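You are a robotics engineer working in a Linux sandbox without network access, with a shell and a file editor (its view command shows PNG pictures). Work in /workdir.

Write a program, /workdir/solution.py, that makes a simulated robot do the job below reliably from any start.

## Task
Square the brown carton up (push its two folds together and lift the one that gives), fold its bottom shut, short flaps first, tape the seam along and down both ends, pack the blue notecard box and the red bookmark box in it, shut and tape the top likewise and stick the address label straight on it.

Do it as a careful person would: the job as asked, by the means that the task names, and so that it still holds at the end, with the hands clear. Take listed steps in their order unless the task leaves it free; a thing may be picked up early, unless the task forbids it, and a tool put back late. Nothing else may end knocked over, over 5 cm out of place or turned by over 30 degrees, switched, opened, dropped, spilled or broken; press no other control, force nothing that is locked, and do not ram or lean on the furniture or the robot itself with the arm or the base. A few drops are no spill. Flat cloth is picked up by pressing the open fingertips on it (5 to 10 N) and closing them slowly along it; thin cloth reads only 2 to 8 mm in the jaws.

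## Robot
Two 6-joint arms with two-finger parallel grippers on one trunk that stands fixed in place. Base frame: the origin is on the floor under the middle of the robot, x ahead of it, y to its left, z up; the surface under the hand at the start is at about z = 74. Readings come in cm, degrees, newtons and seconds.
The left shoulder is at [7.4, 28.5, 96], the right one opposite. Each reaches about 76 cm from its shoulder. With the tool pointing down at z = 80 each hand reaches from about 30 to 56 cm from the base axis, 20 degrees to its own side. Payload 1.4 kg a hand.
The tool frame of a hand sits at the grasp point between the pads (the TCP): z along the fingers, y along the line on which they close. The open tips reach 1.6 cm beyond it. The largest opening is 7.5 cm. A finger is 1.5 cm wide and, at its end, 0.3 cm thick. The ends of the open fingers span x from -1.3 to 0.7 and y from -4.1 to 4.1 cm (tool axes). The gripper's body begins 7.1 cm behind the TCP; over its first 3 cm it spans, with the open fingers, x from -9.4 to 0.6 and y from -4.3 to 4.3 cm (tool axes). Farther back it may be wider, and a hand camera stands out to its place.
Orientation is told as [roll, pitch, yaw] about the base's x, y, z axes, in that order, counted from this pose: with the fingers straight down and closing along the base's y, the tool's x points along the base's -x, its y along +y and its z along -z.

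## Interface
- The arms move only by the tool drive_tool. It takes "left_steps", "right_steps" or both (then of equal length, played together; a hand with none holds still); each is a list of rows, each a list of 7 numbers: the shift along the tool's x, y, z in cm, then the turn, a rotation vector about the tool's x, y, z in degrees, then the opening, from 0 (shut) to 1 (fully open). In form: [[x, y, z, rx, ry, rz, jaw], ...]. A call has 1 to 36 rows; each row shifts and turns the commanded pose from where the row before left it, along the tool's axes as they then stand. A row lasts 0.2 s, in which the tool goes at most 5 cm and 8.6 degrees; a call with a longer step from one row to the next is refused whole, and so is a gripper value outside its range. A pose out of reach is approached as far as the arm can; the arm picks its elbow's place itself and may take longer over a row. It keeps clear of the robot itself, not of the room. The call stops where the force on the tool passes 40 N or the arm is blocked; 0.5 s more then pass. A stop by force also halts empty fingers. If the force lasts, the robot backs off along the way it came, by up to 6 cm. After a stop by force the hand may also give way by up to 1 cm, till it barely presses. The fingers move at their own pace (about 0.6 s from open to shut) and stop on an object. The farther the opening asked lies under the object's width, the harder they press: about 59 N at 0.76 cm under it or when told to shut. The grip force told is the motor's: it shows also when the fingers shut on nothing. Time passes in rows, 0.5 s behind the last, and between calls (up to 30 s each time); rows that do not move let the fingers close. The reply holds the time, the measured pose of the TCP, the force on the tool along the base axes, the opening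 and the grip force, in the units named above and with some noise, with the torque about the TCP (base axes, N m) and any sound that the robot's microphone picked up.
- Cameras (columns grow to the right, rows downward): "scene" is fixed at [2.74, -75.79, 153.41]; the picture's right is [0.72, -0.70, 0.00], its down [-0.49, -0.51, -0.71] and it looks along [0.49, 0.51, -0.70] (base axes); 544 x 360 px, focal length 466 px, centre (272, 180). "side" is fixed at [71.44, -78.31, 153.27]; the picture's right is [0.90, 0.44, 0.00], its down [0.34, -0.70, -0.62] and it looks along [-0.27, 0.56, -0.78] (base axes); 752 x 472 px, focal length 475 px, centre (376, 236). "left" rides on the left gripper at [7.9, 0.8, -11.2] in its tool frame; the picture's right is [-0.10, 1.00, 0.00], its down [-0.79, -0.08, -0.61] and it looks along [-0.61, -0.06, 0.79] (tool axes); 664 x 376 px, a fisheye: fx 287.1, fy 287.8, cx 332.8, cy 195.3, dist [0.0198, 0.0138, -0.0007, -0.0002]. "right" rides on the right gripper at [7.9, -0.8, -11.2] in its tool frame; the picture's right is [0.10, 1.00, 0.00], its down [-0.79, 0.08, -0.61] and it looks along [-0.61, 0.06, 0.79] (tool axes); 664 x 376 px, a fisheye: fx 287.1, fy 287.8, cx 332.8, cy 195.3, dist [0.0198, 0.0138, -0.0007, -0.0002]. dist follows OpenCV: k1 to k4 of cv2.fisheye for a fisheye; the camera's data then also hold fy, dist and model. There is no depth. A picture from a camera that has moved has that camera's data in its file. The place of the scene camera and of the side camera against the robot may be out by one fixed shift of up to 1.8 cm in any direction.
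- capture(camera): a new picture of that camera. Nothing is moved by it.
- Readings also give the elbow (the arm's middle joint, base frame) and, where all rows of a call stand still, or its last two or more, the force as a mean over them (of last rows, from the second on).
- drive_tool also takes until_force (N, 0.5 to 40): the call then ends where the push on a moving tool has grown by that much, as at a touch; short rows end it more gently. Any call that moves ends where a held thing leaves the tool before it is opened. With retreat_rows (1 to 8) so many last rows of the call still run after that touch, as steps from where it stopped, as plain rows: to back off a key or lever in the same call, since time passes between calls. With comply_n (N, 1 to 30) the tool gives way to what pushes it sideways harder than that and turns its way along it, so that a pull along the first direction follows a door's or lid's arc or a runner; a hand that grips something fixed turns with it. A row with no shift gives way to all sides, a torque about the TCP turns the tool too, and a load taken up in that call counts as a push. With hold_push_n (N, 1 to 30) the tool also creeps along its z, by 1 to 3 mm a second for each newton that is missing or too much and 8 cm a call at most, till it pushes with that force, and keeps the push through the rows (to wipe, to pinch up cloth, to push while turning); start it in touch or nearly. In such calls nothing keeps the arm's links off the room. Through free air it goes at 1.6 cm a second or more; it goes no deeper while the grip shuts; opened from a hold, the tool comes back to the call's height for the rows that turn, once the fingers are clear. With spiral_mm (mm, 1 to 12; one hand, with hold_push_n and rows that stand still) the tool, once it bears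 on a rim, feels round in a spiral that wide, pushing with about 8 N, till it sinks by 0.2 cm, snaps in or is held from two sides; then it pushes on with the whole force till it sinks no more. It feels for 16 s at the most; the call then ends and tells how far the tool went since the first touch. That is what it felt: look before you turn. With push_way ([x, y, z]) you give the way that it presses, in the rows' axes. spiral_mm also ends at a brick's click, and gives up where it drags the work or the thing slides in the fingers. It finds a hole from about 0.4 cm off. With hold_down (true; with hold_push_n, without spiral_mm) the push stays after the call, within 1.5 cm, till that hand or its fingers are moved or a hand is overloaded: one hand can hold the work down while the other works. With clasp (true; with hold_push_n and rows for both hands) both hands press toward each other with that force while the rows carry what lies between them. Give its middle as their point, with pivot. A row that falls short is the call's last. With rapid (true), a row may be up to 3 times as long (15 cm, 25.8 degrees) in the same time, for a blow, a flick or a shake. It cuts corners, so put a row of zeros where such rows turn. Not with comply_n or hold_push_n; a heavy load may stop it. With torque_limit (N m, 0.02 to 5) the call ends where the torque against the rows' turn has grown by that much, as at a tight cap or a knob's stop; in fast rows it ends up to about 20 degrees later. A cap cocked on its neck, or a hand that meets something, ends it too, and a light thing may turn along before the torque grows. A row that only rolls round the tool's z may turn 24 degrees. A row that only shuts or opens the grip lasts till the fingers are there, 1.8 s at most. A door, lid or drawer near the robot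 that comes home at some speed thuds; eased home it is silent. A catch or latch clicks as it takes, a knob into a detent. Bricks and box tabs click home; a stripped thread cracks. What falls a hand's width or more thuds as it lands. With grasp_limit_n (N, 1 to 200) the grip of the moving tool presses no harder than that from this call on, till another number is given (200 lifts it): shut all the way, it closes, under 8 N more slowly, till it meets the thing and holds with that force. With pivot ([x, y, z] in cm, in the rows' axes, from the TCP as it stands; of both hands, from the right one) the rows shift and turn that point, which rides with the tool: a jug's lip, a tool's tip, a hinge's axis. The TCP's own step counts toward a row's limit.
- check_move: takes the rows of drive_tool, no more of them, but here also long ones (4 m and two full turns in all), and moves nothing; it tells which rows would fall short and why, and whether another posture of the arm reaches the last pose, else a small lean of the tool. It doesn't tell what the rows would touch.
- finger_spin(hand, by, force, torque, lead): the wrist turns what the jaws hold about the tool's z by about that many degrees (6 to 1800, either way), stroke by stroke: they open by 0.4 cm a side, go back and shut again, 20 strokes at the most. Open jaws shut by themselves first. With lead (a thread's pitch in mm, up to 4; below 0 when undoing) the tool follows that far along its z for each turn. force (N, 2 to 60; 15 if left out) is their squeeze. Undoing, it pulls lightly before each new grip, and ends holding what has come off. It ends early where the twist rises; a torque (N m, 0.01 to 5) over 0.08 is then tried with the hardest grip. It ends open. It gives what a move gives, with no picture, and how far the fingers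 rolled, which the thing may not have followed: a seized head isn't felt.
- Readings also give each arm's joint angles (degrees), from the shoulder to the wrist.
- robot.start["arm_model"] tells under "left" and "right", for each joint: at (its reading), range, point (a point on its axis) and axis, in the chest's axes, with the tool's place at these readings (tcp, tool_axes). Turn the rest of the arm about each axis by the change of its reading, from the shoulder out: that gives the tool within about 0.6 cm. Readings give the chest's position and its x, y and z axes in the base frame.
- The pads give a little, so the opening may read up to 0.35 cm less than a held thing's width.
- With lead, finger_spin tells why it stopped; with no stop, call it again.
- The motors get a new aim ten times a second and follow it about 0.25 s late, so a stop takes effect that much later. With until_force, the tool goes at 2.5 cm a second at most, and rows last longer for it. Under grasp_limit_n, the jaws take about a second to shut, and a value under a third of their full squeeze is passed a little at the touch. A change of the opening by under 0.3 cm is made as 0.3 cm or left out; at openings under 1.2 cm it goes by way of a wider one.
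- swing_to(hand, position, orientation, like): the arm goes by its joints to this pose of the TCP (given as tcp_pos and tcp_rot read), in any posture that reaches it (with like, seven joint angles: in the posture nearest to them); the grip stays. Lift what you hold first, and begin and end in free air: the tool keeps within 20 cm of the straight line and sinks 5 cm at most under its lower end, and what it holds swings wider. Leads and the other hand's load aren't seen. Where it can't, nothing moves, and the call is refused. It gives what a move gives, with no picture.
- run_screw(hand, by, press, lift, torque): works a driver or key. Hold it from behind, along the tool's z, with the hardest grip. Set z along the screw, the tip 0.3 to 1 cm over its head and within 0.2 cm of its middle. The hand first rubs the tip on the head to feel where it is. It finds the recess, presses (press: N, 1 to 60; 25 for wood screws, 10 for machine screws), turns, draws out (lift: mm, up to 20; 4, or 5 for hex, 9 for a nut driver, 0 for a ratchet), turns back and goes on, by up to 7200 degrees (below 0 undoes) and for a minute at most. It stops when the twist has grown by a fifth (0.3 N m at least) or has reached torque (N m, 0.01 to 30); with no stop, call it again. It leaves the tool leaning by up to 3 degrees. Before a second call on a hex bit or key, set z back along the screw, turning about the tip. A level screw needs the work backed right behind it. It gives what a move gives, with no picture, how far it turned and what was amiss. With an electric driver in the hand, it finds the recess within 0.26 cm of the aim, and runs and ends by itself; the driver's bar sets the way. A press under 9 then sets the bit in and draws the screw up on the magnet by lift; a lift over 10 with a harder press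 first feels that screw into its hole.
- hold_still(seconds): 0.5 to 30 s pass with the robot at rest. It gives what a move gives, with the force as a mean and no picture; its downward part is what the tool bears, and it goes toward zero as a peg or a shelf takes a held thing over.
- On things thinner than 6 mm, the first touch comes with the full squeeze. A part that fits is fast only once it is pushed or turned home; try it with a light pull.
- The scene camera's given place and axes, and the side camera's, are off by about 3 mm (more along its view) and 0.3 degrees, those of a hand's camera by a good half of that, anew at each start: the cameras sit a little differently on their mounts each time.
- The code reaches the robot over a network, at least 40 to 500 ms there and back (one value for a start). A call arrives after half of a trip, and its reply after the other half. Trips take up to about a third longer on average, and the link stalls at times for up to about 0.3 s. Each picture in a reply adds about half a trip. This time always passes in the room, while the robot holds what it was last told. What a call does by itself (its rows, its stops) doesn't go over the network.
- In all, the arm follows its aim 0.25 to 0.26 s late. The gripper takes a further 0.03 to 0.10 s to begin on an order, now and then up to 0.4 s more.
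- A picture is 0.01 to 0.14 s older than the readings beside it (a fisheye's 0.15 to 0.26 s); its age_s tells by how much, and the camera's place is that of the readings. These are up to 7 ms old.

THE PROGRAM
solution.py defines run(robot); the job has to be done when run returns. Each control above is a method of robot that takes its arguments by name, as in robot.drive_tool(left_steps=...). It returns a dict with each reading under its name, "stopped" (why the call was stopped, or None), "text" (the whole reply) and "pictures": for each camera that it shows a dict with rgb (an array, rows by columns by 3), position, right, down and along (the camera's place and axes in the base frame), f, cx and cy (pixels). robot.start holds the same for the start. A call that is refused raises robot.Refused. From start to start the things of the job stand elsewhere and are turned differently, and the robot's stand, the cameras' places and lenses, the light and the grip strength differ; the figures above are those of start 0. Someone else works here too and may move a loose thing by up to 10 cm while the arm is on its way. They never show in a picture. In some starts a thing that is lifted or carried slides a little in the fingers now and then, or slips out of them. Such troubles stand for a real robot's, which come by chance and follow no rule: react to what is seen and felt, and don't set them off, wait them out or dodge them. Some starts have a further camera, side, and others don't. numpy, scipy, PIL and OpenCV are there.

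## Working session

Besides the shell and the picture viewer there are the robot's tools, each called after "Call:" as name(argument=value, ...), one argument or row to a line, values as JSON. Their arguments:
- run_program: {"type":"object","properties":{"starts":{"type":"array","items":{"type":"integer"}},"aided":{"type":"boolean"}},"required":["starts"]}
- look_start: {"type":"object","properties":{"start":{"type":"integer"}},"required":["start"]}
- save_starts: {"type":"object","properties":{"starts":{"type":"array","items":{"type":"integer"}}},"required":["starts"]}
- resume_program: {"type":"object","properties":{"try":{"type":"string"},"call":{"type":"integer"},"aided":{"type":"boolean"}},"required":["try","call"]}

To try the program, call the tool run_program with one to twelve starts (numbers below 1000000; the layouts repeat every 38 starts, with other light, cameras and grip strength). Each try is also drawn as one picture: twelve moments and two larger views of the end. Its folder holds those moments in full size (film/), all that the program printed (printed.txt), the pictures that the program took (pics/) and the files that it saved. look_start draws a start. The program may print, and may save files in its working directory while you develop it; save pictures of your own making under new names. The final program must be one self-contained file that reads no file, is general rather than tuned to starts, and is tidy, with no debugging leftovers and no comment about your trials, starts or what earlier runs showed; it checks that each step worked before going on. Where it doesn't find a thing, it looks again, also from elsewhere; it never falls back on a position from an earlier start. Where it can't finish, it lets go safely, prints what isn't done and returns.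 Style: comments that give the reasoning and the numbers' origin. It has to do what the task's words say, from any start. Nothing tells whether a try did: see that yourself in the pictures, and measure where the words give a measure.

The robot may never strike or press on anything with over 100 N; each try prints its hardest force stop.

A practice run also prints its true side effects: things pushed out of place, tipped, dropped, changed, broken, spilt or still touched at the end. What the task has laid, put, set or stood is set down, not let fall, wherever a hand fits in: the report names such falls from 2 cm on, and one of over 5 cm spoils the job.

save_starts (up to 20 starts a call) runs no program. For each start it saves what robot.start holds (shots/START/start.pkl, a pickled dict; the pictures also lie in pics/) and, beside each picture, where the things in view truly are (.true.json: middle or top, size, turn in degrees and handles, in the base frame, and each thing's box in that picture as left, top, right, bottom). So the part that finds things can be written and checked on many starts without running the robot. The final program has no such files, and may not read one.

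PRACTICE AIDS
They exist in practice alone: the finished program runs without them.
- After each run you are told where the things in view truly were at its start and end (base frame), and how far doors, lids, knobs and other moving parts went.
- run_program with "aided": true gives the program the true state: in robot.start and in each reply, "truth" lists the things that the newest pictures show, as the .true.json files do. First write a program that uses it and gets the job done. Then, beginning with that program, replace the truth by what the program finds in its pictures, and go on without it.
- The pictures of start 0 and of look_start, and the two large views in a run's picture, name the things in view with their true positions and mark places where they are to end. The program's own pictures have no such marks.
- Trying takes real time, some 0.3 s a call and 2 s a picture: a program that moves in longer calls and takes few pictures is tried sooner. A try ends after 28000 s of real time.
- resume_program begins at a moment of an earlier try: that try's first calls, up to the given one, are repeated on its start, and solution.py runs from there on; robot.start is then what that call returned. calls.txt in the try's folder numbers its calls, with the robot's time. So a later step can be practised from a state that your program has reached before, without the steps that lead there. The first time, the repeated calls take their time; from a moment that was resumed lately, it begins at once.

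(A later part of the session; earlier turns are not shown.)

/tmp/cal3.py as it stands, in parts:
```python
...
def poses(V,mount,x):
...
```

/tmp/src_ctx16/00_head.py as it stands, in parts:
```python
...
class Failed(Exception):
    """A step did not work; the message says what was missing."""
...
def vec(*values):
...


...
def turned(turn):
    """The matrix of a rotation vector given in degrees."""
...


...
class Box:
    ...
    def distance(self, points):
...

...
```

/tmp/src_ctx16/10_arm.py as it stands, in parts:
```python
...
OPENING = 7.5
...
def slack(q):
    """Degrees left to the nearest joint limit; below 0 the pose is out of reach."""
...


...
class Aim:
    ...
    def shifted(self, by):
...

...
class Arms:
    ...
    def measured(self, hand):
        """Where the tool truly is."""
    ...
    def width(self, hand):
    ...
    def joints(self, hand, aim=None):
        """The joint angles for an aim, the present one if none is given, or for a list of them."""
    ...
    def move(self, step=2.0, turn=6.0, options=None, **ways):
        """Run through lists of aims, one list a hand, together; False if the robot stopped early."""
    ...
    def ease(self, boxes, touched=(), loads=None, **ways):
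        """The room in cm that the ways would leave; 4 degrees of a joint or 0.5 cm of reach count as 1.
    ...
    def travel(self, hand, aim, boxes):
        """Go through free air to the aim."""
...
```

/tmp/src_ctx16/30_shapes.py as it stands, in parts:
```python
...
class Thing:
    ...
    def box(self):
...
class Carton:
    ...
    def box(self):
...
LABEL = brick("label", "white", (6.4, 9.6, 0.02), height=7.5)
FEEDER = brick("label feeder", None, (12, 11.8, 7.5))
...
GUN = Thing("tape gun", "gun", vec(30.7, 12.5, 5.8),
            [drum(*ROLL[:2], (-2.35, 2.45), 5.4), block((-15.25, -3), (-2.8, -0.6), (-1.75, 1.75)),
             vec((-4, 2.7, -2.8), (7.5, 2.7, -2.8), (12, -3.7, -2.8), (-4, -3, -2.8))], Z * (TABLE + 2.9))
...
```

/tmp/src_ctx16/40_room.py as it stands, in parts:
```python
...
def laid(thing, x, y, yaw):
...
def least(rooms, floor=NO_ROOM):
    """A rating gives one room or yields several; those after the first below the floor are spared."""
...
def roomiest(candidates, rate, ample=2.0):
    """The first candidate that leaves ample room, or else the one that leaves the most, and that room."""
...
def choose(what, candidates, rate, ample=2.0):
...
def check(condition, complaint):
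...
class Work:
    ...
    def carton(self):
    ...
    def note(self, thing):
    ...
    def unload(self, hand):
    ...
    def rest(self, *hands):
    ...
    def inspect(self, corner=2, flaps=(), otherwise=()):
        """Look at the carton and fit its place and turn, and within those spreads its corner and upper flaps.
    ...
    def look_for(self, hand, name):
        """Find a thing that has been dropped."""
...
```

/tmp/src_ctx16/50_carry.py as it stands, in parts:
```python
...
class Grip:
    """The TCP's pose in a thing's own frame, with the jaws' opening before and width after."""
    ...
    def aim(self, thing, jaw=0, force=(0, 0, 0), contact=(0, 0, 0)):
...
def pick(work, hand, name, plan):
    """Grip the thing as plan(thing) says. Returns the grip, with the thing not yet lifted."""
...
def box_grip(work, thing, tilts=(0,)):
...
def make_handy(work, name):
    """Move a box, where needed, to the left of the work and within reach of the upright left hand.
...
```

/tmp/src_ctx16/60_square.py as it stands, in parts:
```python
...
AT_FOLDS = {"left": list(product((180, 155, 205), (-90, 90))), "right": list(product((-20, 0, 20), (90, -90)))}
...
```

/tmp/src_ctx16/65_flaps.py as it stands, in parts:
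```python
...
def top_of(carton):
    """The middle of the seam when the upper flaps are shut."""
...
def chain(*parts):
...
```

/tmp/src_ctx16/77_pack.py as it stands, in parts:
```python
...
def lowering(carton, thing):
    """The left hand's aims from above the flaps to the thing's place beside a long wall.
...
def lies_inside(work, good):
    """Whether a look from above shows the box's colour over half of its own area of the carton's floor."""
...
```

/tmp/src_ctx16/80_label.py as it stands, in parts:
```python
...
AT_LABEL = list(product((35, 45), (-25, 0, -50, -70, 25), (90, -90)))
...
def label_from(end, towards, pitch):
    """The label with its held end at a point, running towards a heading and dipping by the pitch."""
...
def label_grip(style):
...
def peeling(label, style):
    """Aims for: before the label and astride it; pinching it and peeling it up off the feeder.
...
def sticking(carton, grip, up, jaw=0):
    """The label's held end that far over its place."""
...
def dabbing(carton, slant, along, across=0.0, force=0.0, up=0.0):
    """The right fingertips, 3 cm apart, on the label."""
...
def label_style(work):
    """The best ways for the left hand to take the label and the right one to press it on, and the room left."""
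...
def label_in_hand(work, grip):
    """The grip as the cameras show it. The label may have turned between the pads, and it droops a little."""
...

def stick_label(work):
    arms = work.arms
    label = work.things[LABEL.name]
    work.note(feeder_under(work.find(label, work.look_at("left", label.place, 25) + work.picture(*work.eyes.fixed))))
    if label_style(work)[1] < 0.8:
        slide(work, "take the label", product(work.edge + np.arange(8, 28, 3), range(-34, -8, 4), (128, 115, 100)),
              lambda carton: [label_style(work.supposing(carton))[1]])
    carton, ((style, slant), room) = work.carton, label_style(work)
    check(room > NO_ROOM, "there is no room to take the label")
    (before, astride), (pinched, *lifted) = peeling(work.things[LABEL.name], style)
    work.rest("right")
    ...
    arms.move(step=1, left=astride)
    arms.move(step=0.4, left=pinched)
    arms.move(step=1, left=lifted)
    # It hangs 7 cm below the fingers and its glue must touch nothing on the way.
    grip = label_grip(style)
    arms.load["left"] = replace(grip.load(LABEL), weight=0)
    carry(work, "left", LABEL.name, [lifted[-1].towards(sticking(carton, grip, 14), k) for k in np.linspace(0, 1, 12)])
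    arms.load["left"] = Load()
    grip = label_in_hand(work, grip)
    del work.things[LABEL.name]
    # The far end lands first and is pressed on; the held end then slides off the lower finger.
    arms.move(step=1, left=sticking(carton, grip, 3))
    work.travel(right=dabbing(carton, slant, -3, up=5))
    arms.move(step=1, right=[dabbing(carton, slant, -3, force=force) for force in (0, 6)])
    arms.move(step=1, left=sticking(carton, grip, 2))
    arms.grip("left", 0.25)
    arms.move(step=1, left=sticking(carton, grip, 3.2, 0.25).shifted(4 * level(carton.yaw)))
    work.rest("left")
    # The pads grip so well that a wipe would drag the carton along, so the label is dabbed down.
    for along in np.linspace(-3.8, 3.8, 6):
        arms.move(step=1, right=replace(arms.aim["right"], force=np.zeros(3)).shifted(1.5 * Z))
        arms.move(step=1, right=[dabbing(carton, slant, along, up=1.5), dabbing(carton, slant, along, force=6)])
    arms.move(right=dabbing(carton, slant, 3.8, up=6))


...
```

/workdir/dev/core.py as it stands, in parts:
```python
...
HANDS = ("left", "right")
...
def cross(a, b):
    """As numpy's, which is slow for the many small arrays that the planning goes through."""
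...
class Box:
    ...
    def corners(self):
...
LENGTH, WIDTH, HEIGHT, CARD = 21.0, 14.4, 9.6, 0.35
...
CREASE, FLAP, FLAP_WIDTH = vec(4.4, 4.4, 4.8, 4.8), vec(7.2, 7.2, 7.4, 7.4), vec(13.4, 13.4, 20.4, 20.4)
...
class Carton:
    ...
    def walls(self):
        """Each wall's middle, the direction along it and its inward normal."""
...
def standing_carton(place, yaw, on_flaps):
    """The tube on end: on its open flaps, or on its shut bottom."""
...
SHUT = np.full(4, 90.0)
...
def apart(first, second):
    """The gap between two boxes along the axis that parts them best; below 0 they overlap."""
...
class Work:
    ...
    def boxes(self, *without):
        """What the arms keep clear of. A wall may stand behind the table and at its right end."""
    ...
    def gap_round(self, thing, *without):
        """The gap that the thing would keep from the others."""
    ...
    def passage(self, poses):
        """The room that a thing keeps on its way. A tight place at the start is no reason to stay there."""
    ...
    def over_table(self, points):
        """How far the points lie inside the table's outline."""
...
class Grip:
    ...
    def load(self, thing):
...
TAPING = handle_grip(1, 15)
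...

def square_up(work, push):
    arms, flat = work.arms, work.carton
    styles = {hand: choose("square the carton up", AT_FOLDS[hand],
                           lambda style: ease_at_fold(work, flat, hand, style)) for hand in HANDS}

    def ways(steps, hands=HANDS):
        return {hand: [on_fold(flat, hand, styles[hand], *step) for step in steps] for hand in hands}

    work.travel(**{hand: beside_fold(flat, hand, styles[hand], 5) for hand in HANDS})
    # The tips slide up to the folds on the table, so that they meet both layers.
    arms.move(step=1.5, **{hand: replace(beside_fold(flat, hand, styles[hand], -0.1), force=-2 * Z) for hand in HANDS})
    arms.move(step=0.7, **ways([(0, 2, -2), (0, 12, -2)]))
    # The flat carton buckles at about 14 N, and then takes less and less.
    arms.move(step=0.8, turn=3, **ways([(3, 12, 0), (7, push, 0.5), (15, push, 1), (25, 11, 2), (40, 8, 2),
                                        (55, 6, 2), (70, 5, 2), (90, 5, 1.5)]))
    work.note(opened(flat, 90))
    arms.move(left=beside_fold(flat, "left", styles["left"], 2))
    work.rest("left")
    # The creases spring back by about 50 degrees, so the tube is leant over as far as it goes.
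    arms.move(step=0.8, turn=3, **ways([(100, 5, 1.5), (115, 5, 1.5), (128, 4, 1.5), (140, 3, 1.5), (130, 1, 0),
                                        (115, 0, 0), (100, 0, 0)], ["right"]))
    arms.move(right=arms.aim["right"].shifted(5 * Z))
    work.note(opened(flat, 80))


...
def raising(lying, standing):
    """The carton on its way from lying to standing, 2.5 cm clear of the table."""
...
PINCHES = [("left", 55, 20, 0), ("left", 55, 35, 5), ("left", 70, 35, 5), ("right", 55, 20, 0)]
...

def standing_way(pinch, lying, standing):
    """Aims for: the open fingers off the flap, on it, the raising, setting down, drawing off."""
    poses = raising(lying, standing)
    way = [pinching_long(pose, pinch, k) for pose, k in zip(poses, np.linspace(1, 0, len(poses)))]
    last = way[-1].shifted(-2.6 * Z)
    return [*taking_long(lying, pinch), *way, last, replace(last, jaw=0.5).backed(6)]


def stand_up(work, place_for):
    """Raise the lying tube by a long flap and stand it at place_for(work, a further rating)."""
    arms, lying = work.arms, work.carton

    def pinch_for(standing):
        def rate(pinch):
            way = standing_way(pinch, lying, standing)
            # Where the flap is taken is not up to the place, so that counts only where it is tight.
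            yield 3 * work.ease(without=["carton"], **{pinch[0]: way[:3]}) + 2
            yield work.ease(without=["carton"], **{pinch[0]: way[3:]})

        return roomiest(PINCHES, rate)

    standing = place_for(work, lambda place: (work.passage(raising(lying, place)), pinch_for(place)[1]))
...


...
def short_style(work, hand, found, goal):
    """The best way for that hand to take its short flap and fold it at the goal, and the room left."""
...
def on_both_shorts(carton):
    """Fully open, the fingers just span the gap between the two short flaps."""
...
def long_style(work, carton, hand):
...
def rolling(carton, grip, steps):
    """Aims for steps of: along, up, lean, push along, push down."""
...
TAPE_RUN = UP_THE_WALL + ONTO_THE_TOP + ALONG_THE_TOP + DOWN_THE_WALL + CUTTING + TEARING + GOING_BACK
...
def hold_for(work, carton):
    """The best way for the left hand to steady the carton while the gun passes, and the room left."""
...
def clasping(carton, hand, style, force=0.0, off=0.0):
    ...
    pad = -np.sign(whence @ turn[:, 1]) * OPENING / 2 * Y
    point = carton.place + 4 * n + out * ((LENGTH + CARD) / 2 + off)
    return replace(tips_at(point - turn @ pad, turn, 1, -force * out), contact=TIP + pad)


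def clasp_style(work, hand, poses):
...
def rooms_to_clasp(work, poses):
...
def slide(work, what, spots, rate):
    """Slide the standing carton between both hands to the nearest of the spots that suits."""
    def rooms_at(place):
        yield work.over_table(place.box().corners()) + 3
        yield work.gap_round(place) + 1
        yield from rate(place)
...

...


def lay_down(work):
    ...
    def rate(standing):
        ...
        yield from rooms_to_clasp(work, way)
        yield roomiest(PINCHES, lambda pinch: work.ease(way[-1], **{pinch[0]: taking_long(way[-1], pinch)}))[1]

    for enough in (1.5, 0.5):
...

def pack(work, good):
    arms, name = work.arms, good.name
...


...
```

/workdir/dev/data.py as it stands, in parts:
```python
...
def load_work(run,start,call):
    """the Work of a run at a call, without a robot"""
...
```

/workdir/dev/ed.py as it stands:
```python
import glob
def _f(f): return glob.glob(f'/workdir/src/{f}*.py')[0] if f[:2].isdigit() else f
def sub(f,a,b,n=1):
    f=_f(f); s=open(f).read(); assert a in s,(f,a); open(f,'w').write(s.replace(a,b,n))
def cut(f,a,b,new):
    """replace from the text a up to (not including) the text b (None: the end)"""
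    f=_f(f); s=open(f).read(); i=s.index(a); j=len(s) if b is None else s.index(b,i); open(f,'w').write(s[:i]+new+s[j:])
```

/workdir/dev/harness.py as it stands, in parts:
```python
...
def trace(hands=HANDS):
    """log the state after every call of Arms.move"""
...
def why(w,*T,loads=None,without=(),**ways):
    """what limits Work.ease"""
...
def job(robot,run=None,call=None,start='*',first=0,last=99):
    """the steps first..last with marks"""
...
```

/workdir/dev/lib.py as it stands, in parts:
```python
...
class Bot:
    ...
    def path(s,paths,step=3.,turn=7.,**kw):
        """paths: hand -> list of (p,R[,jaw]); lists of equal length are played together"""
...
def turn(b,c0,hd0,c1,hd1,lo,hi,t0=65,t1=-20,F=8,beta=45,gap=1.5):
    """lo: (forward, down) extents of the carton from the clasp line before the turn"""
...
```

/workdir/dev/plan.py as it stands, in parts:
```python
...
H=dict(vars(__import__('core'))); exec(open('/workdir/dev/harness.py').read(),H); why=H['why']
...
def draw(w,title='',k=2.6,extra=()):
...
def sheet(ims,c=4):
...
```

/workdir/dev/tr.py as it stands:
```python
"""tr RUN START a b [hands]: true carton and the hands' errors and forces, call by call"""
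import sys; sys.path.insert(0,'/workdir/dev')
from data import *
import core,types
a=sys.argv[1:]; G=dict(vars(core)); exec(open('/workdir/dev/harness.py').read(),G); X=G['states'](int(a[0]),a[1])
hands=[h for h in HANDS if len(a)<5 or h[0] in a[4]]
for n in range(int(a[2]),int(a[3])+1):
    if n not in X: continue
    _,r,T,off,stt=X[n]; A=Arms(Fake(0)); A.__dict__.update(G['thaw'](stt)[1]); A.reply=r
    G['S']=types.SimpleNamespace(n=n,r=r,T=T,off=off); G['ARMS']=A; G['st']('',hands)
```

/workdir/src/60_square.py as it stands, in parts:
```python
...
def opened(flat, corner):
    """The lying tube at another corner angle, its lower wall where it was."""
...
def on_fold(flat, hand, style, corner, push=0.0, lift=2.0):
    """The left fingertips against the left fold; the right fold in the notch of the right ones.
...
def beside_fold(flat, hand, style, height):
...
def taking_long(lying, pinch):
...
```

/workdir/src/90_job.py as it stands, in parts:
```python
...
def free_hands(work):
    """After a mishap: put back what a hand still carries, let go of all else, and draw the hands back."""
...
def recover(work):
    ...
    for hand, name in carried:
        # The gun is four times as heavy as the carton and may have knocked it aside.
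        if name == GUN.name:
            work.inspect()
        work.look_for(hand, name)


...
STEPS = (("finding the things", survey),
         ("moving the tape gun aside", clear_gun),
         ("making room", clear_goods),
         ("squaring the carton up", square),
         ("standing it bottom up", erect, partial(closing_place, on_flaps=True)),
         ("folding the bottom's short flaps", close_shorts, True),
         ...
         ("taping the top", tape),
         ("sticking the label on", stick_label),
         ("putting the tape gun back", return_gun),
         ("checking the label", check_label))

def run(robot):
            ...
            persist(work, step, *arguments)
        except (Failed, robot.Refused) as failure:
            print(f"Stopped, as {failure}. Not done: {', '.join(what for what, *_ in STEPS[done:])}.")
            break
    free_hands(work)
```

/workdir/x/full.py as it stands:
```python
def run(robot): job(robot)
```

```bash
cd /workdir && cat > /tmp/e.py <<'E'
from ed import *
cut('77','def pack(work',None,'''def put_in(work, good):
    arms, name = work.arms, good.name
    if box_grip(work, work.things[name])[1] < 0:
        make_handy(work, name)
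    grip = pick(work, "left", name, lambda thing: box_grip(work, thing)[0])
    thing, way = work.things[name], lowering(work.carton, good)
    arms.move(step=1, left=grip.aim(thing).shifted(5 * Z))
    work.travel(name, left=way[0])
    with suppress(Slipped):
        # The joints' friction, 2.5 N here, would else leave the box hanging.
        arms.move(step=1.2, left=[*way, replace(way[-1], force=-2.5 * Z)])
    height = arms.measured("left").place[2]
    stuck = height > way[-1].place[2] + 1.2 and abs(arms.width("left") - grip.width) < 0.7
    if not stuck:
        work.unload("left")
        work.note(laid(thing, *work.carton.place[:2], thing.yaw))
        arms.grip("left", (grip.width + 0.8) / OPENING, grasp_limit_n=200)
    arms.move(step=1.5, left=[replace(aim, jaw=None) for aim in way[:0:-1] if aim.place[2] > height - 1.3]
              + [replace(way[0], jaw=None)])
    check(not stuck, f"the {name} does not go down into the carton")


def pack(work, good):
    # A box that has slipped from the fingers over the carton lies in it already.
    if work.carton.box().distance(work.things[good.name].place) > 2:
        put_in(work, good)
    if not lies_inside(work, good):
        work.look_for("left", good.name)
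        raise Failed(f"the {good.name} is not in the carton")
    del work.things[good.name]
''')
sub('90','''        # The gun is four times as heavy as the carton and may have knocked it aside.
        if name == GUN.name:
            work.inspect()
''','''        # The carton is light and may have been knocked aside.
        work.inspect()
''')
E
PYTHONPATH=dev python3 /tmp/e.py; python3 dev/build.py x/full.py; ./lg 94:0 | cut -c1-260 | tail -14; cat dev/data.py | head -40; cat > /tmp/a.py <<'E'
import sys; sys.path.insert(0,'dev')
from plan import *
S=H['states'](94,0); ks=sorted(S); print([k for k in ks if k>750][:80])
E
python3 /tmp/a.py
```

```text
 =8@540
 #557 seen [34.1 -6.3 79.0] hd99 c88 [0 0 0 0] m0.99 | [34.1 -6.4 79.0] hd99 sh88 T:1,4,-8,1
 =9@557 =10@578 =11@598
 #642 seen [43.2 -22.1 79.0] hd127 c88 [86 90 0 -9] m0.89 | [43.2 -22.2 79.0] hd127 sh88 T:79,76,-6,2
 =12@642
 #672 seen [42.9 -22.1 79.0] hd127 c89 [86 86 45 45] m0.93 | [42.9 -22.1 79.0] hd127 sh88 T:88,88,46,47
 =13@672
 #741 seen [42.9 -22.0 79.0] hd127 c89 [90 90 90 90] m1.00 | [42.9 -22.2 79.0] hd127 sh88 T:90,90,90,90
 =14@750
 #761 SHORT left hand out of reach, approached as far as the arm can row 10 (row 10: the arm would meet the robot's body; short by 0.5 cm and 0 degrees)
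 #770 seen [41.2 -21.8 79.0] hd126 c89 [90 90 90 90] m1.00 | [41.2 -21.8 79.0] hd126 sh88 T:90,90,90,90
Trying again: the left hand cannot reach [ 39 -18 87]
CRASH KeyError('label') run:2809>job:2793>persist:2542>stick_label:2457
== crash: call 788 t=1602
"""calibrated survey views of saved runs"""
import sys,pickle,glob,os,json; sys.path.insert(0,'/workdir/dev')
from core import *
import lib
np.set_printoptions(precision=2,suppress=True,linewidth=170)
class Fake:
    def __init__(s,start): s.start=pickle.load(open(f'/workdir/shots/{start%38}/start.pkl','rb'))
def survey(d):
    start=int(d.split('start')[-1]); f=d+'/cal.pkl'
    r=Fake(start); a=Arms(r); e=Eyes(r,a)
    if os.path.exists(f): T,V,a.mount,e.seat=pickle.load(open(f,'rb'))
    else: T,V,e.told=pickle.load(open(d+'/views.pkl','rb'))
    W=[]
    for v in V: w=View.__new__(View); w.__dict__.update(v); W.append(w)
    if not os.path.exists(f):
        e.seat=dict(e.told); calibrate(e,W); pickle.dump((T,[w.__dict__ for w in W],a.mount,e.seat),open(f,'wb'))
    for w in W: table_in(w)
    return T,W,e

def overlay(sights,thing,k=1):
    o=[]
    for s in sights:
        im=np.clip(s.colours,0,255).astype('u1'); vt=np.stack([np.clip(-s.votes,0,1)*160,np.clip(s.votes,0,1)*200,(s.votes==0)*120],-1).astype('u1')
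        cs,_=cv2.findContours(s.cover(thing.parts()),cv2.RETR_LIST,cv2.CHAIN_APPROX_NONE)
        cv2.drawContours(im,cs,-1,(0,255,255),1); cv2.drawContours(vt,cs,-1,(255,255,255),1)
        o+=[cv2.resize(x,(int(220*k),)*2) for x in(im,vt)]
    return o

def load_views(run,start,a,b):
    o=[]
    for f in sorted(glob.glob(f'/workdir/runs/{run:03d}_start{start}/views/*.pkl')):
        if a<=int(os.path.basename(f)[:4])<=b:
            d=pickle.load(open(f,'rb')); v=View.__new__(View); v.__dict__.update(d); v.rgb=cv2.imdecode(d['rgb'],1)
            v.hidden=np.unpackbits(d['hidden'])[:v.rgb.shape[0]*v.rgb.shape[1]].reshape(v.rgb.shape[:2]); v.n=int(os.path.basename(f)[:4]); o.append(v)
    return o
def load_work(run,start,call):
    """the Work of a run at a call, without a robot"""
    import core
    G=dict(vars(core)); exec(open('/workdir/dev/harness.py').read(),G)
    n,r,T,off,stt=G['states'](run,start)[call]; w=Work.__new__(Work); w.arms=Arms(Fake(0)); w.eyes=Eyes.__new__(Eyes)
[751, 752, 753, 754, 755, 756, 757, 758, 759, 760, 761, 762, 763, 764, 765, 766, 767, 768, 769, 770, 771, 772, 773, 774, 775, 776, 777, 778, 779, 780, 781, 782, 783, 784, 785, 786, 787, 788]
```

```bash
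cd /workdir && cat > /tmp/a.py <<'E'
import sys; sys.path.insert(0,'dev')
from plan import *
for c in (755,770,):
  w=load_work(94,0,c); w=w[0] if isinstance(w,tuple) else w
  print(w.edge,w.things['label'].place,w.things['label'].yaw,w.carton.place,w.carton.yaw)
  print(label_style(w))
  for st in AT_LABEL:
    lab=w.things['label']
    a=w.ease(w.things[FEEDER.name],lab,left=chain(*peeling(lab,st)))
    if a>-1:
      way=[sticking(w.carton,label_grip(st),up) for up in (12,2)]
      print(st,round(a,1),why(w,w.things[FEEDER.name],lab,left=chain(*peeling(lab,st))),'|',why(w,w.carton,left=way,right=dabbing(w.carton,-20,-3)),w.arms.joints('left',way[1]).round())
w=load_work(94,0,786); w=w[0] if isinstance(w,tuple) else w
print(w.arms.joints('left').round())
sheet([draw(w)],1)
E
python3 /tmp/a.py
```

```text
23.666666666666686 [51.43 -4.87 81.5 ] 125.86747801037238 [ 42.93 -22.03  78.97] 126.75955375694531
(((45, -50, 90), -20), np.float64(-0.07630231002466137))
(35, -50, 90) -0.5 lb29-carton@1:-0.5 lb9-trunk@0:6.8 | rJ6=-113@0:1.2 twin@0:2.6 [-46.  48.  93. -12. -57.  94.]
(35, -70, 90) 1.0 lb27-carton@1:1.0 lJ4=-80@0:1.9 | lJ6=118@0:-0.1 lb17-label f@1:1.0 [-42.  63.  65.  25. -80. 118.]
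(45, -50, 90) -0.1 lb27-carton@1:-0.1 lb22~label@2:8.0 | rJ6=-113@0:1.2 twin@0:2.6 [-46.  48.  93. -12. -57.  94.]
(45, -70, 90) 1.1 lb27-carton@1:1.1 lJ4=-74@0:3.4 | lJ6=118@0:-0.1 lb17-label f@1:1.0 [-42.  63.  65.  25. -80. 118.]
23.666666666666686 [51.71 -4.97 81.5 ] 125.77953197466049 [ 40.67 -22.    78.97] 128.0
(((45, -70, 90), -40), np.float64(1.3505517215994147))
(35, -50, 90) -0.5 lb29-carton@1:-0.5 lb9-trunk@0:7.0 | rJ6=-115@0:0.8 twin@0:2.6 [-49.  45. 100. -19. -55.  90.]
(35, -70, 90) 0.9 lb29-carton@1:0.9 lJ4=-80@0:2.0 | rJ6=-115@0:0.8 lb17-label@1:1.4 [-44.  57.  80.   5. -78. 106.]
(45, -50, 90) 0.2 lb27-carton@0:0.2 lb22~label@2:8.0 | rJ6=-115@0:0.8 twin@0:2.6 [-49.  45. 100. -19. -55.  90.]
(45, -70, 90) 1.4 lb29-carton@1:1.4 lJ4=-74@0:3.5 | rJ6=-115@0:0.8 lb17-label@1:1.4 [-44.  57.  80.   5. -78. 106.]
[-43.  49.  47.  53. -79. 114.]
```

```bash
cd /workdir && cat > /tmp/a.py <<'E'
import sys; sys.path.insert(0,'dev')
from plan import *
w=load_work(94,0,786); w=w[0] if isinstance(w,tuple) else w
g=label_grip((45,-70,90)); c=w.carton
for twist in (-6,-3,0,3,6):
  gg=Grip(turned(Z*twist)@(g.place+4.8*Y)-4.8*Y,turned(Z*twist)@g.turn,0.4,0)
  o=[]
  for dip,roll in product((35,28,42),(0,6,-6)):
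    end = top_of(c) + c.turn @ vec(4.8, 3.5, 2); l=label_from(end,c.yaw+180,dip); l=replace(l,turn=l.turn@turned(Y*roll))
    o.append(slack(w.arms.joints('left',gg.aim(l))))
  print(twist,np.round(o))
E
python3 /tmp/a.py
```

```text
-6 [-23. -39.   1. -22. -40.   0. -22. -37.   2.]
-3 [ -7. -26.   4.  -4. -26.   3.  -8. -25.   5.]
0 [  3. -16.   7.   6. -15.   7.   1. -16.   8.]
3 [ 9. -8. 11. 11. -7. 10.  7. -9. 12.]
6 [14. -2. 14. 14. -0. 14. 12. -3. 15.]
```

```bash
cd /workdir && cat > /tmp/e.py <<'E'
from ed import *
sub('80','''def stick_label(work):
    arms = work.arms
''','''def within_reach(work, grip):
    """The grip, allowing for a little twist of the label where the wrist would else be at its limit."""
    def twisted(angle):
        turn = turned(Y * angle)
        return replace(grip, place=turn @ grip.place, turn=turn @ grip.turn)

    return choose("bring the label down", map(twisted, (0, 3, -3, 6, -6, 10, -10)),
                  lambda one: slack(work.arms.joints("left", [sticking(work.carton, one, up) for up in (3, 2)])).min() - 1,
                  ample=3)


def stick_label(work):
    arms = work.arms
''')
sub('80','''    grip = label_in_hand(work, grip)
    del work.things[LABEL.name]
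''','''    grip = within_reach(work, label_in_hand(work, grip))
''')
sub('80','''    arms.move(step=1, left=sticking(carton, grip, 3))
    work.travel(right=dabbing(carton, slant, -3, up=5))
''','''    arms.move(step=1, left=sticking(carton, grip, 3))
    work.travel(LABEL.name, right=dabbing(carton, slant, -3, up=5))
''')
sub('80','''    work.rest("left")
    # The pads grip so well that a wipe would drag the carton along, so the label is dabbed down.
    for along in np.linspace(-3.8, 3.8, 6):
        arms.move(step=1, right=replace(arms.aim["right"], force=np.zeros(3)).shifted(1.5 * Z))
        arms.move(step=1, right=[dabbing(carton, slant, along, up=1.5), dabbing(carton, slant, along, force=6)])
    arms.move(right=dabbing(carton, slant, 3.8, up=6))
''','''    arms.move(step=1, right=dabbing(carton, slant, -3, up=3))
    del work.things[LABEL.name]


def press_label(work):
    """The pads grip so well that a wipe would drag the carton along, so the label is dabbed down."""
    arms, carton, spots = work.arms, work.carton, np.linspace(-3.8, 3.8, 6)
    work.rest("left")
    slant = choose("press the label on", (-20, -40, -60, -80),
                   lambda slant: work.ease(carton, right=[dabbing(carton, slant, along) for along in spots]))
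    work.travel(right=dabbing(carton, slant, spots[0], up=3))
    for along in spots:
        arms.move(step=1, right=[dabbing(carton, slant, along, up=1.5), dabbing(carton, slant, along, force=6)])
        arms.move(step=1, right=dabbing(carton, slant, along, up=1.5))
    arms.move(right=dabbing(carton, slant, spots[-1], up=6))
''')
sub('90','''         ("sticking the label on", stick_label),
''','''         ("sticking the label on", stick_label),
         ("pressing the label down", press_label),
''')
sub('90','''        except (Failed, robot.Refused) as failure:
            print(f"Stopped, as {failure}. Not done: {', '.join(what for what, *_ in STEPS[done:])}.")
            break
    free_hands(work)''','''        except Exception as failure:
            # Whatever it was, the hands still have to let go.
            print(f"Stopped: {failure}. Not done: {', '.join(what for what, *_ in STEPS[done:])}.")
            break
    try:
        free_hands(work)
    except (Failed, robot.Refused) as failure:
        print(f"The hands are not clear: {failure}.")''')
E
PYTHONPATH=dev python3 /tmp/e.py; sed -n '/^def stick_label/,/^def press/p' src/80_label.py | tail -16
```

```text
    arms.load["left"] = replace(grip.load(LABEL), weight=0)
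    carry(work, "left", LABEL.name, [lifted[-1].towards(sticking(carton, grip, 14), k) for k in np.linspace(0, 1, 12)])
    arms.load["left"] = Load()
    grip = within_reach(work, label_in_hand(work, grip))
    # The far end lands first and is pressed on; the held end then slides off the lower finger.
    arms.move(step=1, left=sticking(carton, grip, 3))
    work.travel(LABEL.name, right=dabbing(carton, slant, -3, up=5))
    arms.move(step=1, right=[dabbing(carton, slant, -3, force=force) for force in (0, 6)])
    arms.move(step=1, left=sticking(carton, grip, 2))
    arms.grip("left", 0.25)
    arms.move(step=1, left=sticking(carton, grip, 3.2, 0.25).shifted(4 * level(carton.yaw)))
    arms.move(step=1, right=dabbing(carton, slant, -3, up=3))
    del work.things[LABEL.name]


def press_label(work):
```

```bash
cd /workdir && cat > /tmp/e.py <<'E'
from ed import *
sub('80','''    arms.move(step=1, right=dabbing(carton, slant, -3, up=3))
    del work''','''    del work''')
sub('80','''    work.rest("left")
    slant = choose(''','''    work.rest("left")
    arms.move(step=1, right=replace(arms.aim["right"], force=np.zeros(3)).shifted(3 * Z))
    slant = choose(''')
E
PYTHONPATH=dev python3 /tmp/e.py; python3 dev/build.py x/full.py;  ./lg 94:29 | cut -c1-260; cat > /tmp/a.py <<'E'
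import sys; sys.path.insert(0,'dev')
from plan import *
import core
w=load_work(94,29,166); w=w[0] if isinstance(w,tuple) else w
print(w.edge,w.carton.place,w.carton.yaw,w.things[FEEDER.name].place,w.things[FEEDER.name].yaw)
def rate(work,carton,on_flaps=True):
        shut, gun = replace(carton, upper=SHUT), {"right": TAPING.load(GUN)}
        yield 2 * work.over_table(carton.box().corners()) + 2
        yield work.gap_round(carton, GUN.name)
        yield work.ease(shut, without=[GUN.name], loads=gun, right=rolling(carton, TAPING, TAPE_RUN))
        yield work.ease(shut, right=on_both_shorts(carton)) + 1
        yield from (short_style(work, hand, carton, carton)[1] for hand in HANDS)
        yield from (long_style(work, carton, hand)[1] + 0.5 * (hand == "right") for hand in HANDS)
        yield hold_for(work, carton)[1] - 0.7
        yield clasp_style(work, "left", [shut])[1] + 1.5 + 0.5 * (not on_flaps)
        yield work.passage(raising(work.carton, carton))
        for p in PINCHES:
            way = standing_way(p, work.carton, carton)
            yield 3 * work.ease(without=["carton"], **{p[0]: way[:3]}) + 2
            yield work.ease(without=["carton"], **{p[0]: way[3:]})
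for x,y,yaw in ((40,-18,130),(38,-18,130),(38,-22,130),(36,-16,130),(42,-22,130)):
    print(x,y,yaw,np.round(list(rate(w,standing_carton((x,y),yaw,True))),1))
sheet([draw(w)],1)
E
python3 /tmp/a.py
```

```text
--- 094_start29
offset [-0.2 0.4 0]
 =0@56 =1@74 =2@92
 #103 SHORT right hand out of reach, approached as far as the arm can row 1 (row 1: the arm would meet the robot's body; short by 0.5 cm and 0 degrees)
 #115 SHORT right hand out of reach, approached as far as the arm can row 9 (row 9: the arm would meet the robot's body; short by 0.3 cm and 0 degrees)
 #116 SHORT right hand out of reach, approached as far as the arm can row 1 (row 1: the arm would meet the robot's body; short by 0.7 cm and 0 degrees)
 #127 SHORT right hand out of reach, approached as far as the arm can row 7 (row 7: the arm would meet the other arm; short by 0.5 cm and 0 degrees)
 #128 SHORT right hand out of reach, approached as far as the arm can row 1 (row 1: the arm would meet the other arm; short by 0.9 cm and 0 degrees)
 #166 seen [30.4 -13.6 81.2] hd82 c78 [0 0 0 0] m0.98 | [30.4 -13.5 81.5] hd82 sh78 T:4,-0,0,-1
 =3@166
Looking again: there is no room to close the carton
 #181 seen [30.4 -13.5 81.2] hd82 c78 [0 0 0 0] m0.94 | [30.4 -13.5 81.5] hd82 sh78 T:4,-0,0,-1
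Trying again: the carton does not stand
Looking again: there is no room to close the carton
 #202 seen [30.4 -13.5 81.2] hd82 c79 [0 0 0 0] m0.94 | [30.4 -13.5 81.5] hd82 sh78 T:4,-0,0,-1
Trying again: the carton does not stand
Looking again: there is no room to close the carton
 #223 seen [30.4 -13.6 81.2] hd82 c79 [0 0 0 0] m0.94 | [30.4 -13.5 81.5] hd82 sh78 T:4,-0,0,-1
Trying again: the carton does not stand
Looking again: there is no room to close the carton
 #244 seen [30.4 -13.6 81.2] hd82 c79 [0 0 0 0] m0.94 | [30.4 -13.5 81.5] hd82 sh78 T:4,-0,0,-1
Not done 4 standing it bottom up: the carton does not stand #244
> label [12.0 -19.1 0] turn-51.9 tilt0 z[81.4, 81.6]
18.333333333333343 [ 30.37 -13.63  81.21] 82.44857156234235 [53.97 -2.55 77.75] 30.51300008150099
40 -18 130 [ 20.3   4.5   4.5   7.7   2.6   4.4   7.3   1.4   2.3   6.7   3.5  -5.2   6.6  -1.3   8.2  -2.    7.  -75.5 -18.9]
38 -18 130 [ 16.3   6.1   4.3   7.6   2.7   4.4   6.7   1.2   2.3   6.3   3.8  -5.2   6.5  -1.3   8.1  -2.    6.9 -75.5 -19.1]
38 -22 130 [ 16.3   8.7   2.8   7.1   1.3   4.4   6.7  -5.5   2.1   5.9   3.8  -5.2   6.5  -1.3   8.1  -2.    7.1 -75.5 -19.6]
36 -16 130 [ 12.3   6.3   2.2   7.8   2.3   4.4   5.    1.9   1.5   5.3   4.1  -5.2   6.4  -1.3   7.8  -2.    6.7 -75.5 -18.9]Traceback (most recent call last):
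  File "/tmp/a.py", line 22, in <module>
    print(x,y,yaw,np.round(list(rate(w,standing_carton((x,y),yaw,True))),1))
                           ~~~~^^^^^^^^^^^^^^^^^^^^^^^^^^^^^^^^^^^^^^^^^
  File "/tmp/a.py", line 14, in rate
    yield hold_for(work, carton)[1] - 0.7
          ~~~~~~~~^^^^^^^^^^^^^^
  File "/workdir/dev/core.py", line 2138, in hold_for
    gun_arm = arms.commanded_balls("right", way, load)
  File "/workdir/dev/core.py", line 413, in commanded_balls
    commands = [self.command_for(hand, aim, load) for aim in way]
                ~~~~~~~~~~~~~~~~^^^^^^^^^^^^^^^^^
  File "/workdir/dev/core.py", line 330, in command_for
    raise Failed(f"the {hand} hand cannot reach {aim.place.round()}")
core.Failed: the right hand cannot reach [ 61. -44. 106.]
```

```bash
cd /workdir && python3 dev/tr.py 94 29 92 160 | cut -c1-200 | awk '{k=$2$3$4$5; if(k!=p)print; p=k}'; cat > /tmp/a.py <<'E'
import sys; sys.path.insert(0,'dev')
from plan import *
ims=[]
for c in (92,101,113,125,137,145):
  w=load_work(94,29,c); w=w[0] if isinstance(w,tuple) else w
  work=w; flat=w.carton
  def rooms_at(flat):
        tube = opened(flat, 80)
        yield work.gap_round(flat) + 1.5
        yield work.over_table(flat.place) - 3
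        for hand in HANDS:
            yield roomiest(AT_FOLDS[hand], partial(ease_at_fold, work, flat, hand), ample=3)[1]
        yield roomiest(PINCHES, lambda pinch: work.ease(tube, **{pinch[0]: taking_long(tube, pinch)}), ample=3)[1] + 1
  print(c,flat.place,round(flat.yaw),np.round(list(rooms_at(flat)),1)); ims.append(draw(w,c))
sheet(ims,3)
E
python3 /tmp/a.py
```

```text
#92  c[33.8 -26.4 74.6] hd90 dz0.02 th0 sh2 B:0,-0,0,0 T:0,-0,0,0 L e[-0.1 -0.2 -0.2] F[0.1 0.3 0.9] w7.3 R e[-0.0 0.2 -0.3] F[-0.3 -0.2 1.1] w5.3
#102  c[32.1 -24.2 74.6] hd79 dz0.02 th0 sh2 B:0,-0,0,0 T:0,-0,0,0 L e[0.7 -0.2 0.3] F[-0.8 2.9 -5.9] w0.0 R e[0.8 -0.2 0.3] F[-3.2 1.2 -7.8] w0.0
#103  c[31.8 -24.0 74.6] hd78 dz0.02 th0 sh2 B:0,-0,0,0 T:0,-0,0,0 L e[1.0 -0.2 0.3] F[-1.4 3.0 -5.5] w0.0 R e[1.3 -0.1 0.3] F[-3.9 1.0 -6.1] w0.0
#115  c[31.2 -23.4 74.6] hd76 dz0.02 th0 sh2 B:0,-0,0,0 T:0,-0,0,0 L e[0.4 -0.7 0.3] F[-1.2 2.8 -5.3] w0.0 R e[1.2 -0.5 0.3] F[-3.8 1.7 -6.0] w0.0
#116  c[31.1 -23.4 74.6] hd75 dz0.02 th0 sh2 B:0,-0,0,0 T:0,-0,0,0 L e[0.7 -1.3 0.3] F[-2.2 4.5 -3.1] w0.0 R e[2.5 -1.0 0.3] F[-5.5 2.1 -1.3] w0.0
#117  c[31.2 -23.4 74.6] hd76 dz0.02 th0 sh2 B:0,-0,0,0 T:0,-0,0,0 L e[0.2 -0.5 -0.3] F[-0.9 1.7 2.5] w0.0 R e[1.5 -0.6 -0.3] F[-2.5 0.7 7.0] w0.0
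#127  c[31.5 -21.0 74.6] hd75 dz0.02 th0 sh2 B:0,-0,0,0 T:0,-0,0,0 L e[0.2 -0.5 -0.3] F[-0.9 1.7 2.5] w0.0 R e[-0.4 -1.8 0.2] F[0.4 5.5 -8.2] w0.0
#128  c[31.5 -20.8 74.6] hd75 dz0.02 th0 sh2 B:0,-0,0,0 T:0,-0,0,0 L e[0.2 -0.5 -0.3] F[-0.9 1.7 2.5] w0.0 R e[-0.8 -3.5 0.2] F[0.3 7.8 -8.4] w0.0
#129  c[31.5 -20.9 74.6] hd75 dz0.02 th0 sh2 B:0,-0,0,0 T:0,-0,0,0 L e[0.2 -0.5 -0.3] F[-0.9 1.7 2.5] w0.0 R e[-0.7 -3.2 -0.1] F[-0.1 4.7 0.6] w0.0
#140  c[31.6 -19.7 74.6] hd76 dz0.02 th0 sh2 B:0,-0,0,0 T:0,-0,0,0 L e[0.2 -0.5 0.0] F[-0.5 0.8 0.1] w0.0 R e[-0.1 -0.1 0.2] F[0.4 3.1 -7.9] w0.0
#141  c[31.6 -19.6 74.6] hd76 dz0.02 th0 sh2 B:0,-0,0,0 T:0,-0,0,0 L e[0.2 -0.5 0.0] F[-0.5 0.8 0.1] w0.0 R e[-0.1 -0.2 0.2] F[0.4 3.2 -7.9] w0.0
#152  c[31.2 -19.6 74.6] hd77 dz0.02 th0 sh2 B:0,-0,0,0 T:0,-0,0,0 L e[-0.3 0.1 0.1] F[-2.3 -12.7 -3.8] w0.0 R e[0.5 -1.0 0.1] F[2.1 14.3 -5.1] w0.9
#153  c[32.8 -12.5 81.8] hd77 dz0.01 th0 sh93 B:0,-0,0,0 T:11,-0,0,0 L e[-0.1 0.1 -0.0] F[0.0 -2.4 -3.1] w0.0 R e[-0.1 -0.3 -0.2] F[0.2 2.3 -5.2] w1.0
#154  c[32.8 -12.5 81.6] hd77 dz0.00 th0 sh92 B:0,-0,0,0 T:11,-0,0,0 L e[-0.0 -0.6 -0.2] F[-0.2 3.2 3.1] w0.0 R e[-0.1 -0.3 -0.2] F[0.3 2.2 -5.1] w1.0
#155  c[32.8 -12.5 81.6] hd78 dz0.00 th0 sh92 B:0,-0,0,0 T:11,-0,0,0 L e[0.4 -0.7 0.0] F[-0.9 1.4 0.4] w0.0 R e[-0.1 -0.3 -0.2] F[0.3 2.2 -5.1] w1.0
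#156  c[30.8 -10.6 81.5] hd82 dz-0.00 th0 sh102 B:0,-0,0,0 T:4,-0,0,-1 L e[0.3 -0.7 0.0] F[-0.9 1.3 0.4] w0.0 R e[-0.1 -0.2 -0.0] F[0.1 0.6 -0.3] w1.0
#157  c[30.4 -13.4 81.5] hd82 dz0.00 th0 sh79 B:0,-0,0,0 T:4,-0,0,-1 L e[0.3 -0.7 0.0] F[-0.9 1.3 0.4] w0.0 R e[0.0 -0.2 -0.2] F[0.1 0.2 0.7] w1.0
#158  c[30.4 -13.5 81.5] hd82 dz0.00 th0 sh78 B:0,-0,0,0 T:4,-0,0,-1 L e[0.1 -0.4 -0.0] F[-0.1 1.3 0.9] w0.0 R e[0.0 -0.2 -0.2] F[0.1 0.0 0.7] w1.0
92 [ 33.82 -26.43  74.61] 90 [ 2.4 12.5  5.1 -1.9  0.8]
101 [ 33.82 -26.7   74.61] 91 [ 2.1 12.5  5.1 -1.9  0.8]
113 [ 31.83 -24.16  74.61] 78 [ 4.  10.5  2.2 -0.8  1.4]
125 [ 31.19 -23.55  74.61] 76 [ 4.7  9.9  2.  -0.8  1.4]
137 [ 31.65 -20.99  74.61] 76 [ 3.  10.3  2.8  0.3  1.4]
145 [ 31.83 -19.    74.61] 76 [ 1.8 10.5  4.2  1.8  1.6]
```

View /workdir/v/a.png

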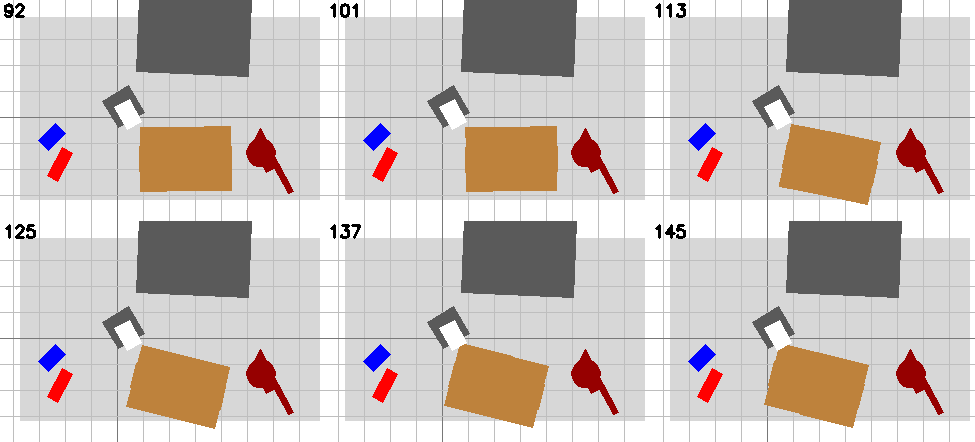

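```bash
cd /workdir && cat > /tmp/a.py <<'E'
import sys; sys.path.insert(0,'dev')
from plan import *
w=load_work(94,29,92); w=w[0] if isinstance(w,tuple) else w
work=w; flat=w.carton
print(w.things[GUN.name].place,w.things[GUN.name].yaw)
def rooms_at(flat):
        tube = opened(flat, 80)
        yield work.gap_round(flat) + 1.5
        yield work.over_table(flat.place) - 3
        for hand in HANDS:
            yield roomiest(AT_FOLDS[hand], partial(ease_at_fold, work, flat, hand), ample=3)[1]
        yield roomiest(PINCHES, lambda pinch: work.ease(tube, **{pinch[0]: taking_long(tube, pinch)}), ample=3)[1] + 1
for s in AT_FOLDS['right']:
    way = [beside_fold(flat, 'right', s, height) for height in (0, 5)]+[on_fold(flat, 'right', s, corner) for corner in (45, 90, 115, 140)]
    print(s,why(w,flat,right=way))
tube=opened(flat,80)
for p in PINCHES: print(p,why(w,tube,**{p[0]:taking_long(tube,p)}))
R=[]
for x,y,yaw in product(np.arange(28,48,2),range(-34,-10,2),range(60,125,8)):
    f=laid(flat,x,y,yaw); r=least(rooms_at(f),0.3)
    if r>0.3: R.append((round(r,1),x,y,yaw,np.round(list(rooms_at(f)),1)))
for r in sorted(R,key=lambda r:-r[0])[:10]: print(r)
E
python3 /tmp/a.py
```

```text
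[ 33.33 -58.    76.9 ] 29.999999999999996
(-20, 90) rb29-tape gu@0:-1.9 rJ4=64@2:6.0
(-20, -90) rJ6=168@3:-12.4 rb23-tape gu@0:-0.8
(0, 90) rb28-tape gu@0:-1.9 rJ4=80@2:2.1
(0, -90) rJ6=-177@5:-14.6 rb34-tape gu@0:-1.8
(20, 90) rb28-tape gu@0:-1.9 rJ4=91@2:-0.9
(20, -90) rJ6=158@5:-9.9 rb34-tape gu@0:-1.9
('left', 55, 20, 0) lb20-trunk@1:-1.9 lb17~carton@1:3.1
('left', 55, 35, 5) lb26-trunk@0:-0.2 lb22~carton@1:4.8
('left', 70, 35, 5) lb22-trunk@0:-0.9 lb22~carton@1:3.0
('right', 55, 20, 0) rJ6=174@1:-14.0 rb10-trunk@0:-4.4
(np.float64(1.2), np.int64(32), -18, 76, array([ 1.2, 10.7,  5. ,  2.5,  1.6]))
(np.float64(1.0), np.int64(28), -24, 68, array([6.9, 6.7, 2. , 1. , 1.1]))
(np.float64(0.9), np.int64(28), -22, 68, array([6.3, 6.7, 2. , 0.9, 1.1]))
(np.float64(0.9), np.int64(30), -22, 68, array([4.6, 8.7, 1. , 0.9, 2.1]))
(np.float64(0.9), np.int64(32), -20, 76, array([ 2.2, 10.7,  3.5,  0.9,  1.6]))
(np.float64(0.8), np.int64(36), -14, 100, array([ 1.3, 14.7,  3.7,  2.4,  0.8]))
(np.float64(0.8), np.int64(36), -12, 100, array([ 1. , 14.7,  2.9,  3. ,  0.8]))
(np.float64(0.7), np.int64(30), -20, 76, array([3.9, 8.7, 4.5, 1.8, 0.7]))
(np.float64(0.7), np.int64(30), -18, 76, array([2.9, 8.7, 6. , 0.9, 0.7]))
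(np.float64(0.7), np.int64(30), -16, 76, array([1.9, 8.7, 4.2, 0.8, 0.7]))
```

```bash
cd /workdir && cat > /tmp/e.py <<'E'
from ed import *
sub('75','''    point = carton.place + 4 * n + out''','''    point = carton.place + 4 * carton.walls()[1][0] + out''')
sub('75','''    """Slide the standing carton between both hands to the nearest of the spots that suits."""
    def rooms_at(place):
        yield work.over_table(place.box().corners()) + 3
''','''    """Slide the carton between both hands to the nearest of the spots that suits."""
    def rooms_at(place):
        yield work.over_table(place.box().corners()) + 3
''')
sub('75','''        yield roomiest(PINCHES, lambda pinch: work.ease(way[-1], **{pinch[0]: taking_long(way[-1], pinch)}))[1]
''','''        yield room_to_pinch(work, way[-1])
''')
sub('60','''def standing_way(''','''def room_to_pinch(work, lying):
    return roomiest(PINCHES, lambda pinch: work.ease(lying, **{pinch[0]: taking_long(lying, pinch)}))[1]


def standing_way(''')
sub('60','''    arms, lying = work.arms, work.carton

    def pinch_for''','''    if room_to_pinch(work, work.carton) < -0.3:
        slide(work, "raise the carton", product(work.edge + np.arange(9, 28, 2), range(-28, -2, 3), range(70, 120, 10)),
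              lambda tube: [room_to_pinch(work, tube) + 0.5])
    arms, lying = work.arms, work.carton

    def pinch_for''')
sub('60','''        yield work.gap_round(flat) + 1.5
        yield work.over_table(flat.place) - 3
''','''        yield work.gap_round(flat) + 1
        yield min(apart(leaning_wall(flat), box) for box in work.boxes("table", "carton")) + 0.5
        yield work.over_table(flat.place) - 3
''')
sub('60','''        yield roomiest(PINCHES, lambda pinch: work.ease(tube, **{pinch[0]: taking_long(tube, pinch)}), ample=3)[1] + 1
''','''        # A tube that lies too near the trunk to be raised can still be slid off between both hands.
        yield max(room_to_pinch(work, tube) + 1, min(1.5, least(rooms_to_clasp(work, [tube, tube]))))
''')
sub('60','''def square_up(''','''def leaning_wall(flat):
    """The left wall with its flaps when the tube is leant over farthest."""
    (middle, *_), (along, *_), (inward, *_) = opened(flat, 140).walls()
    return Box(middle, np.c_[along, inward, cross(along, inward)], vec(WIDTH / 2, CARD / 2, CREASE[0] + FLAP[0]))


def square_up(''')
E
PYTHONPATH=dev python3 /tmp/e.py; cat > x/e.py <<'E'
def run(robot):
    trace(); job(robot,94,166,29,4,4)
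E
python3 dev/build.py x/e.py; cat dev/all.sh; cat > /tmp/a.py <<'E'
import sys; sys.path.insert(0,'dev')
from plan import *
import core,time
w=load_work(94,29,166); w=w[0] if isinstance(w,tuple) else w
print(room_to_pinch(w,w.carton),list(rooms_to_clasp(w,[w.carton]*2)),[clasp_style(w,h,[w.carton]) for h in HANDS])
def fake(work,poses): print(poses[-1].place,poses[-1].yaw,[clasp_style(w,h,poses) for h in HANDS],room_to_pinch(w,poses[-1])); raise SystemExit
core.clasp=fake
stand_up(w,None)
E
python3 /tmp/a.py
```

```text
cd /workdir
python3 dev/mock.py $(seq 0 2 37) > /tmp/m0.txt & python3 dev/mock.py $(seq 1 2 37) > /tmp/m1.txt; wait
sort -n /tmp/m0.txt /tmp/m1.txt | sed -E 's/ [0-9]+r [0-9]+p//; s/take the @[-0-9,]+=0.4#5\/[0-9]+s/LS/' | awk 'NF>4' | cut -c1-300
-1.1038639929135274 [np.float64(2.73029930142685), np.float64(7.040479653252126), np.float64(6.370110844012995)] [((40, 60, 90), np.float64(6.370110844012995)), ((40, 60, 270), np.float64(7.040479653252126))]
[ 35.33 -22.    81.21] 70.00000000000001 [((40, 60, 90), np.float64(6.224411023883658)), ((40, 60, 270), np.float64(6.4795013224924425))] 2.087371969926705
```

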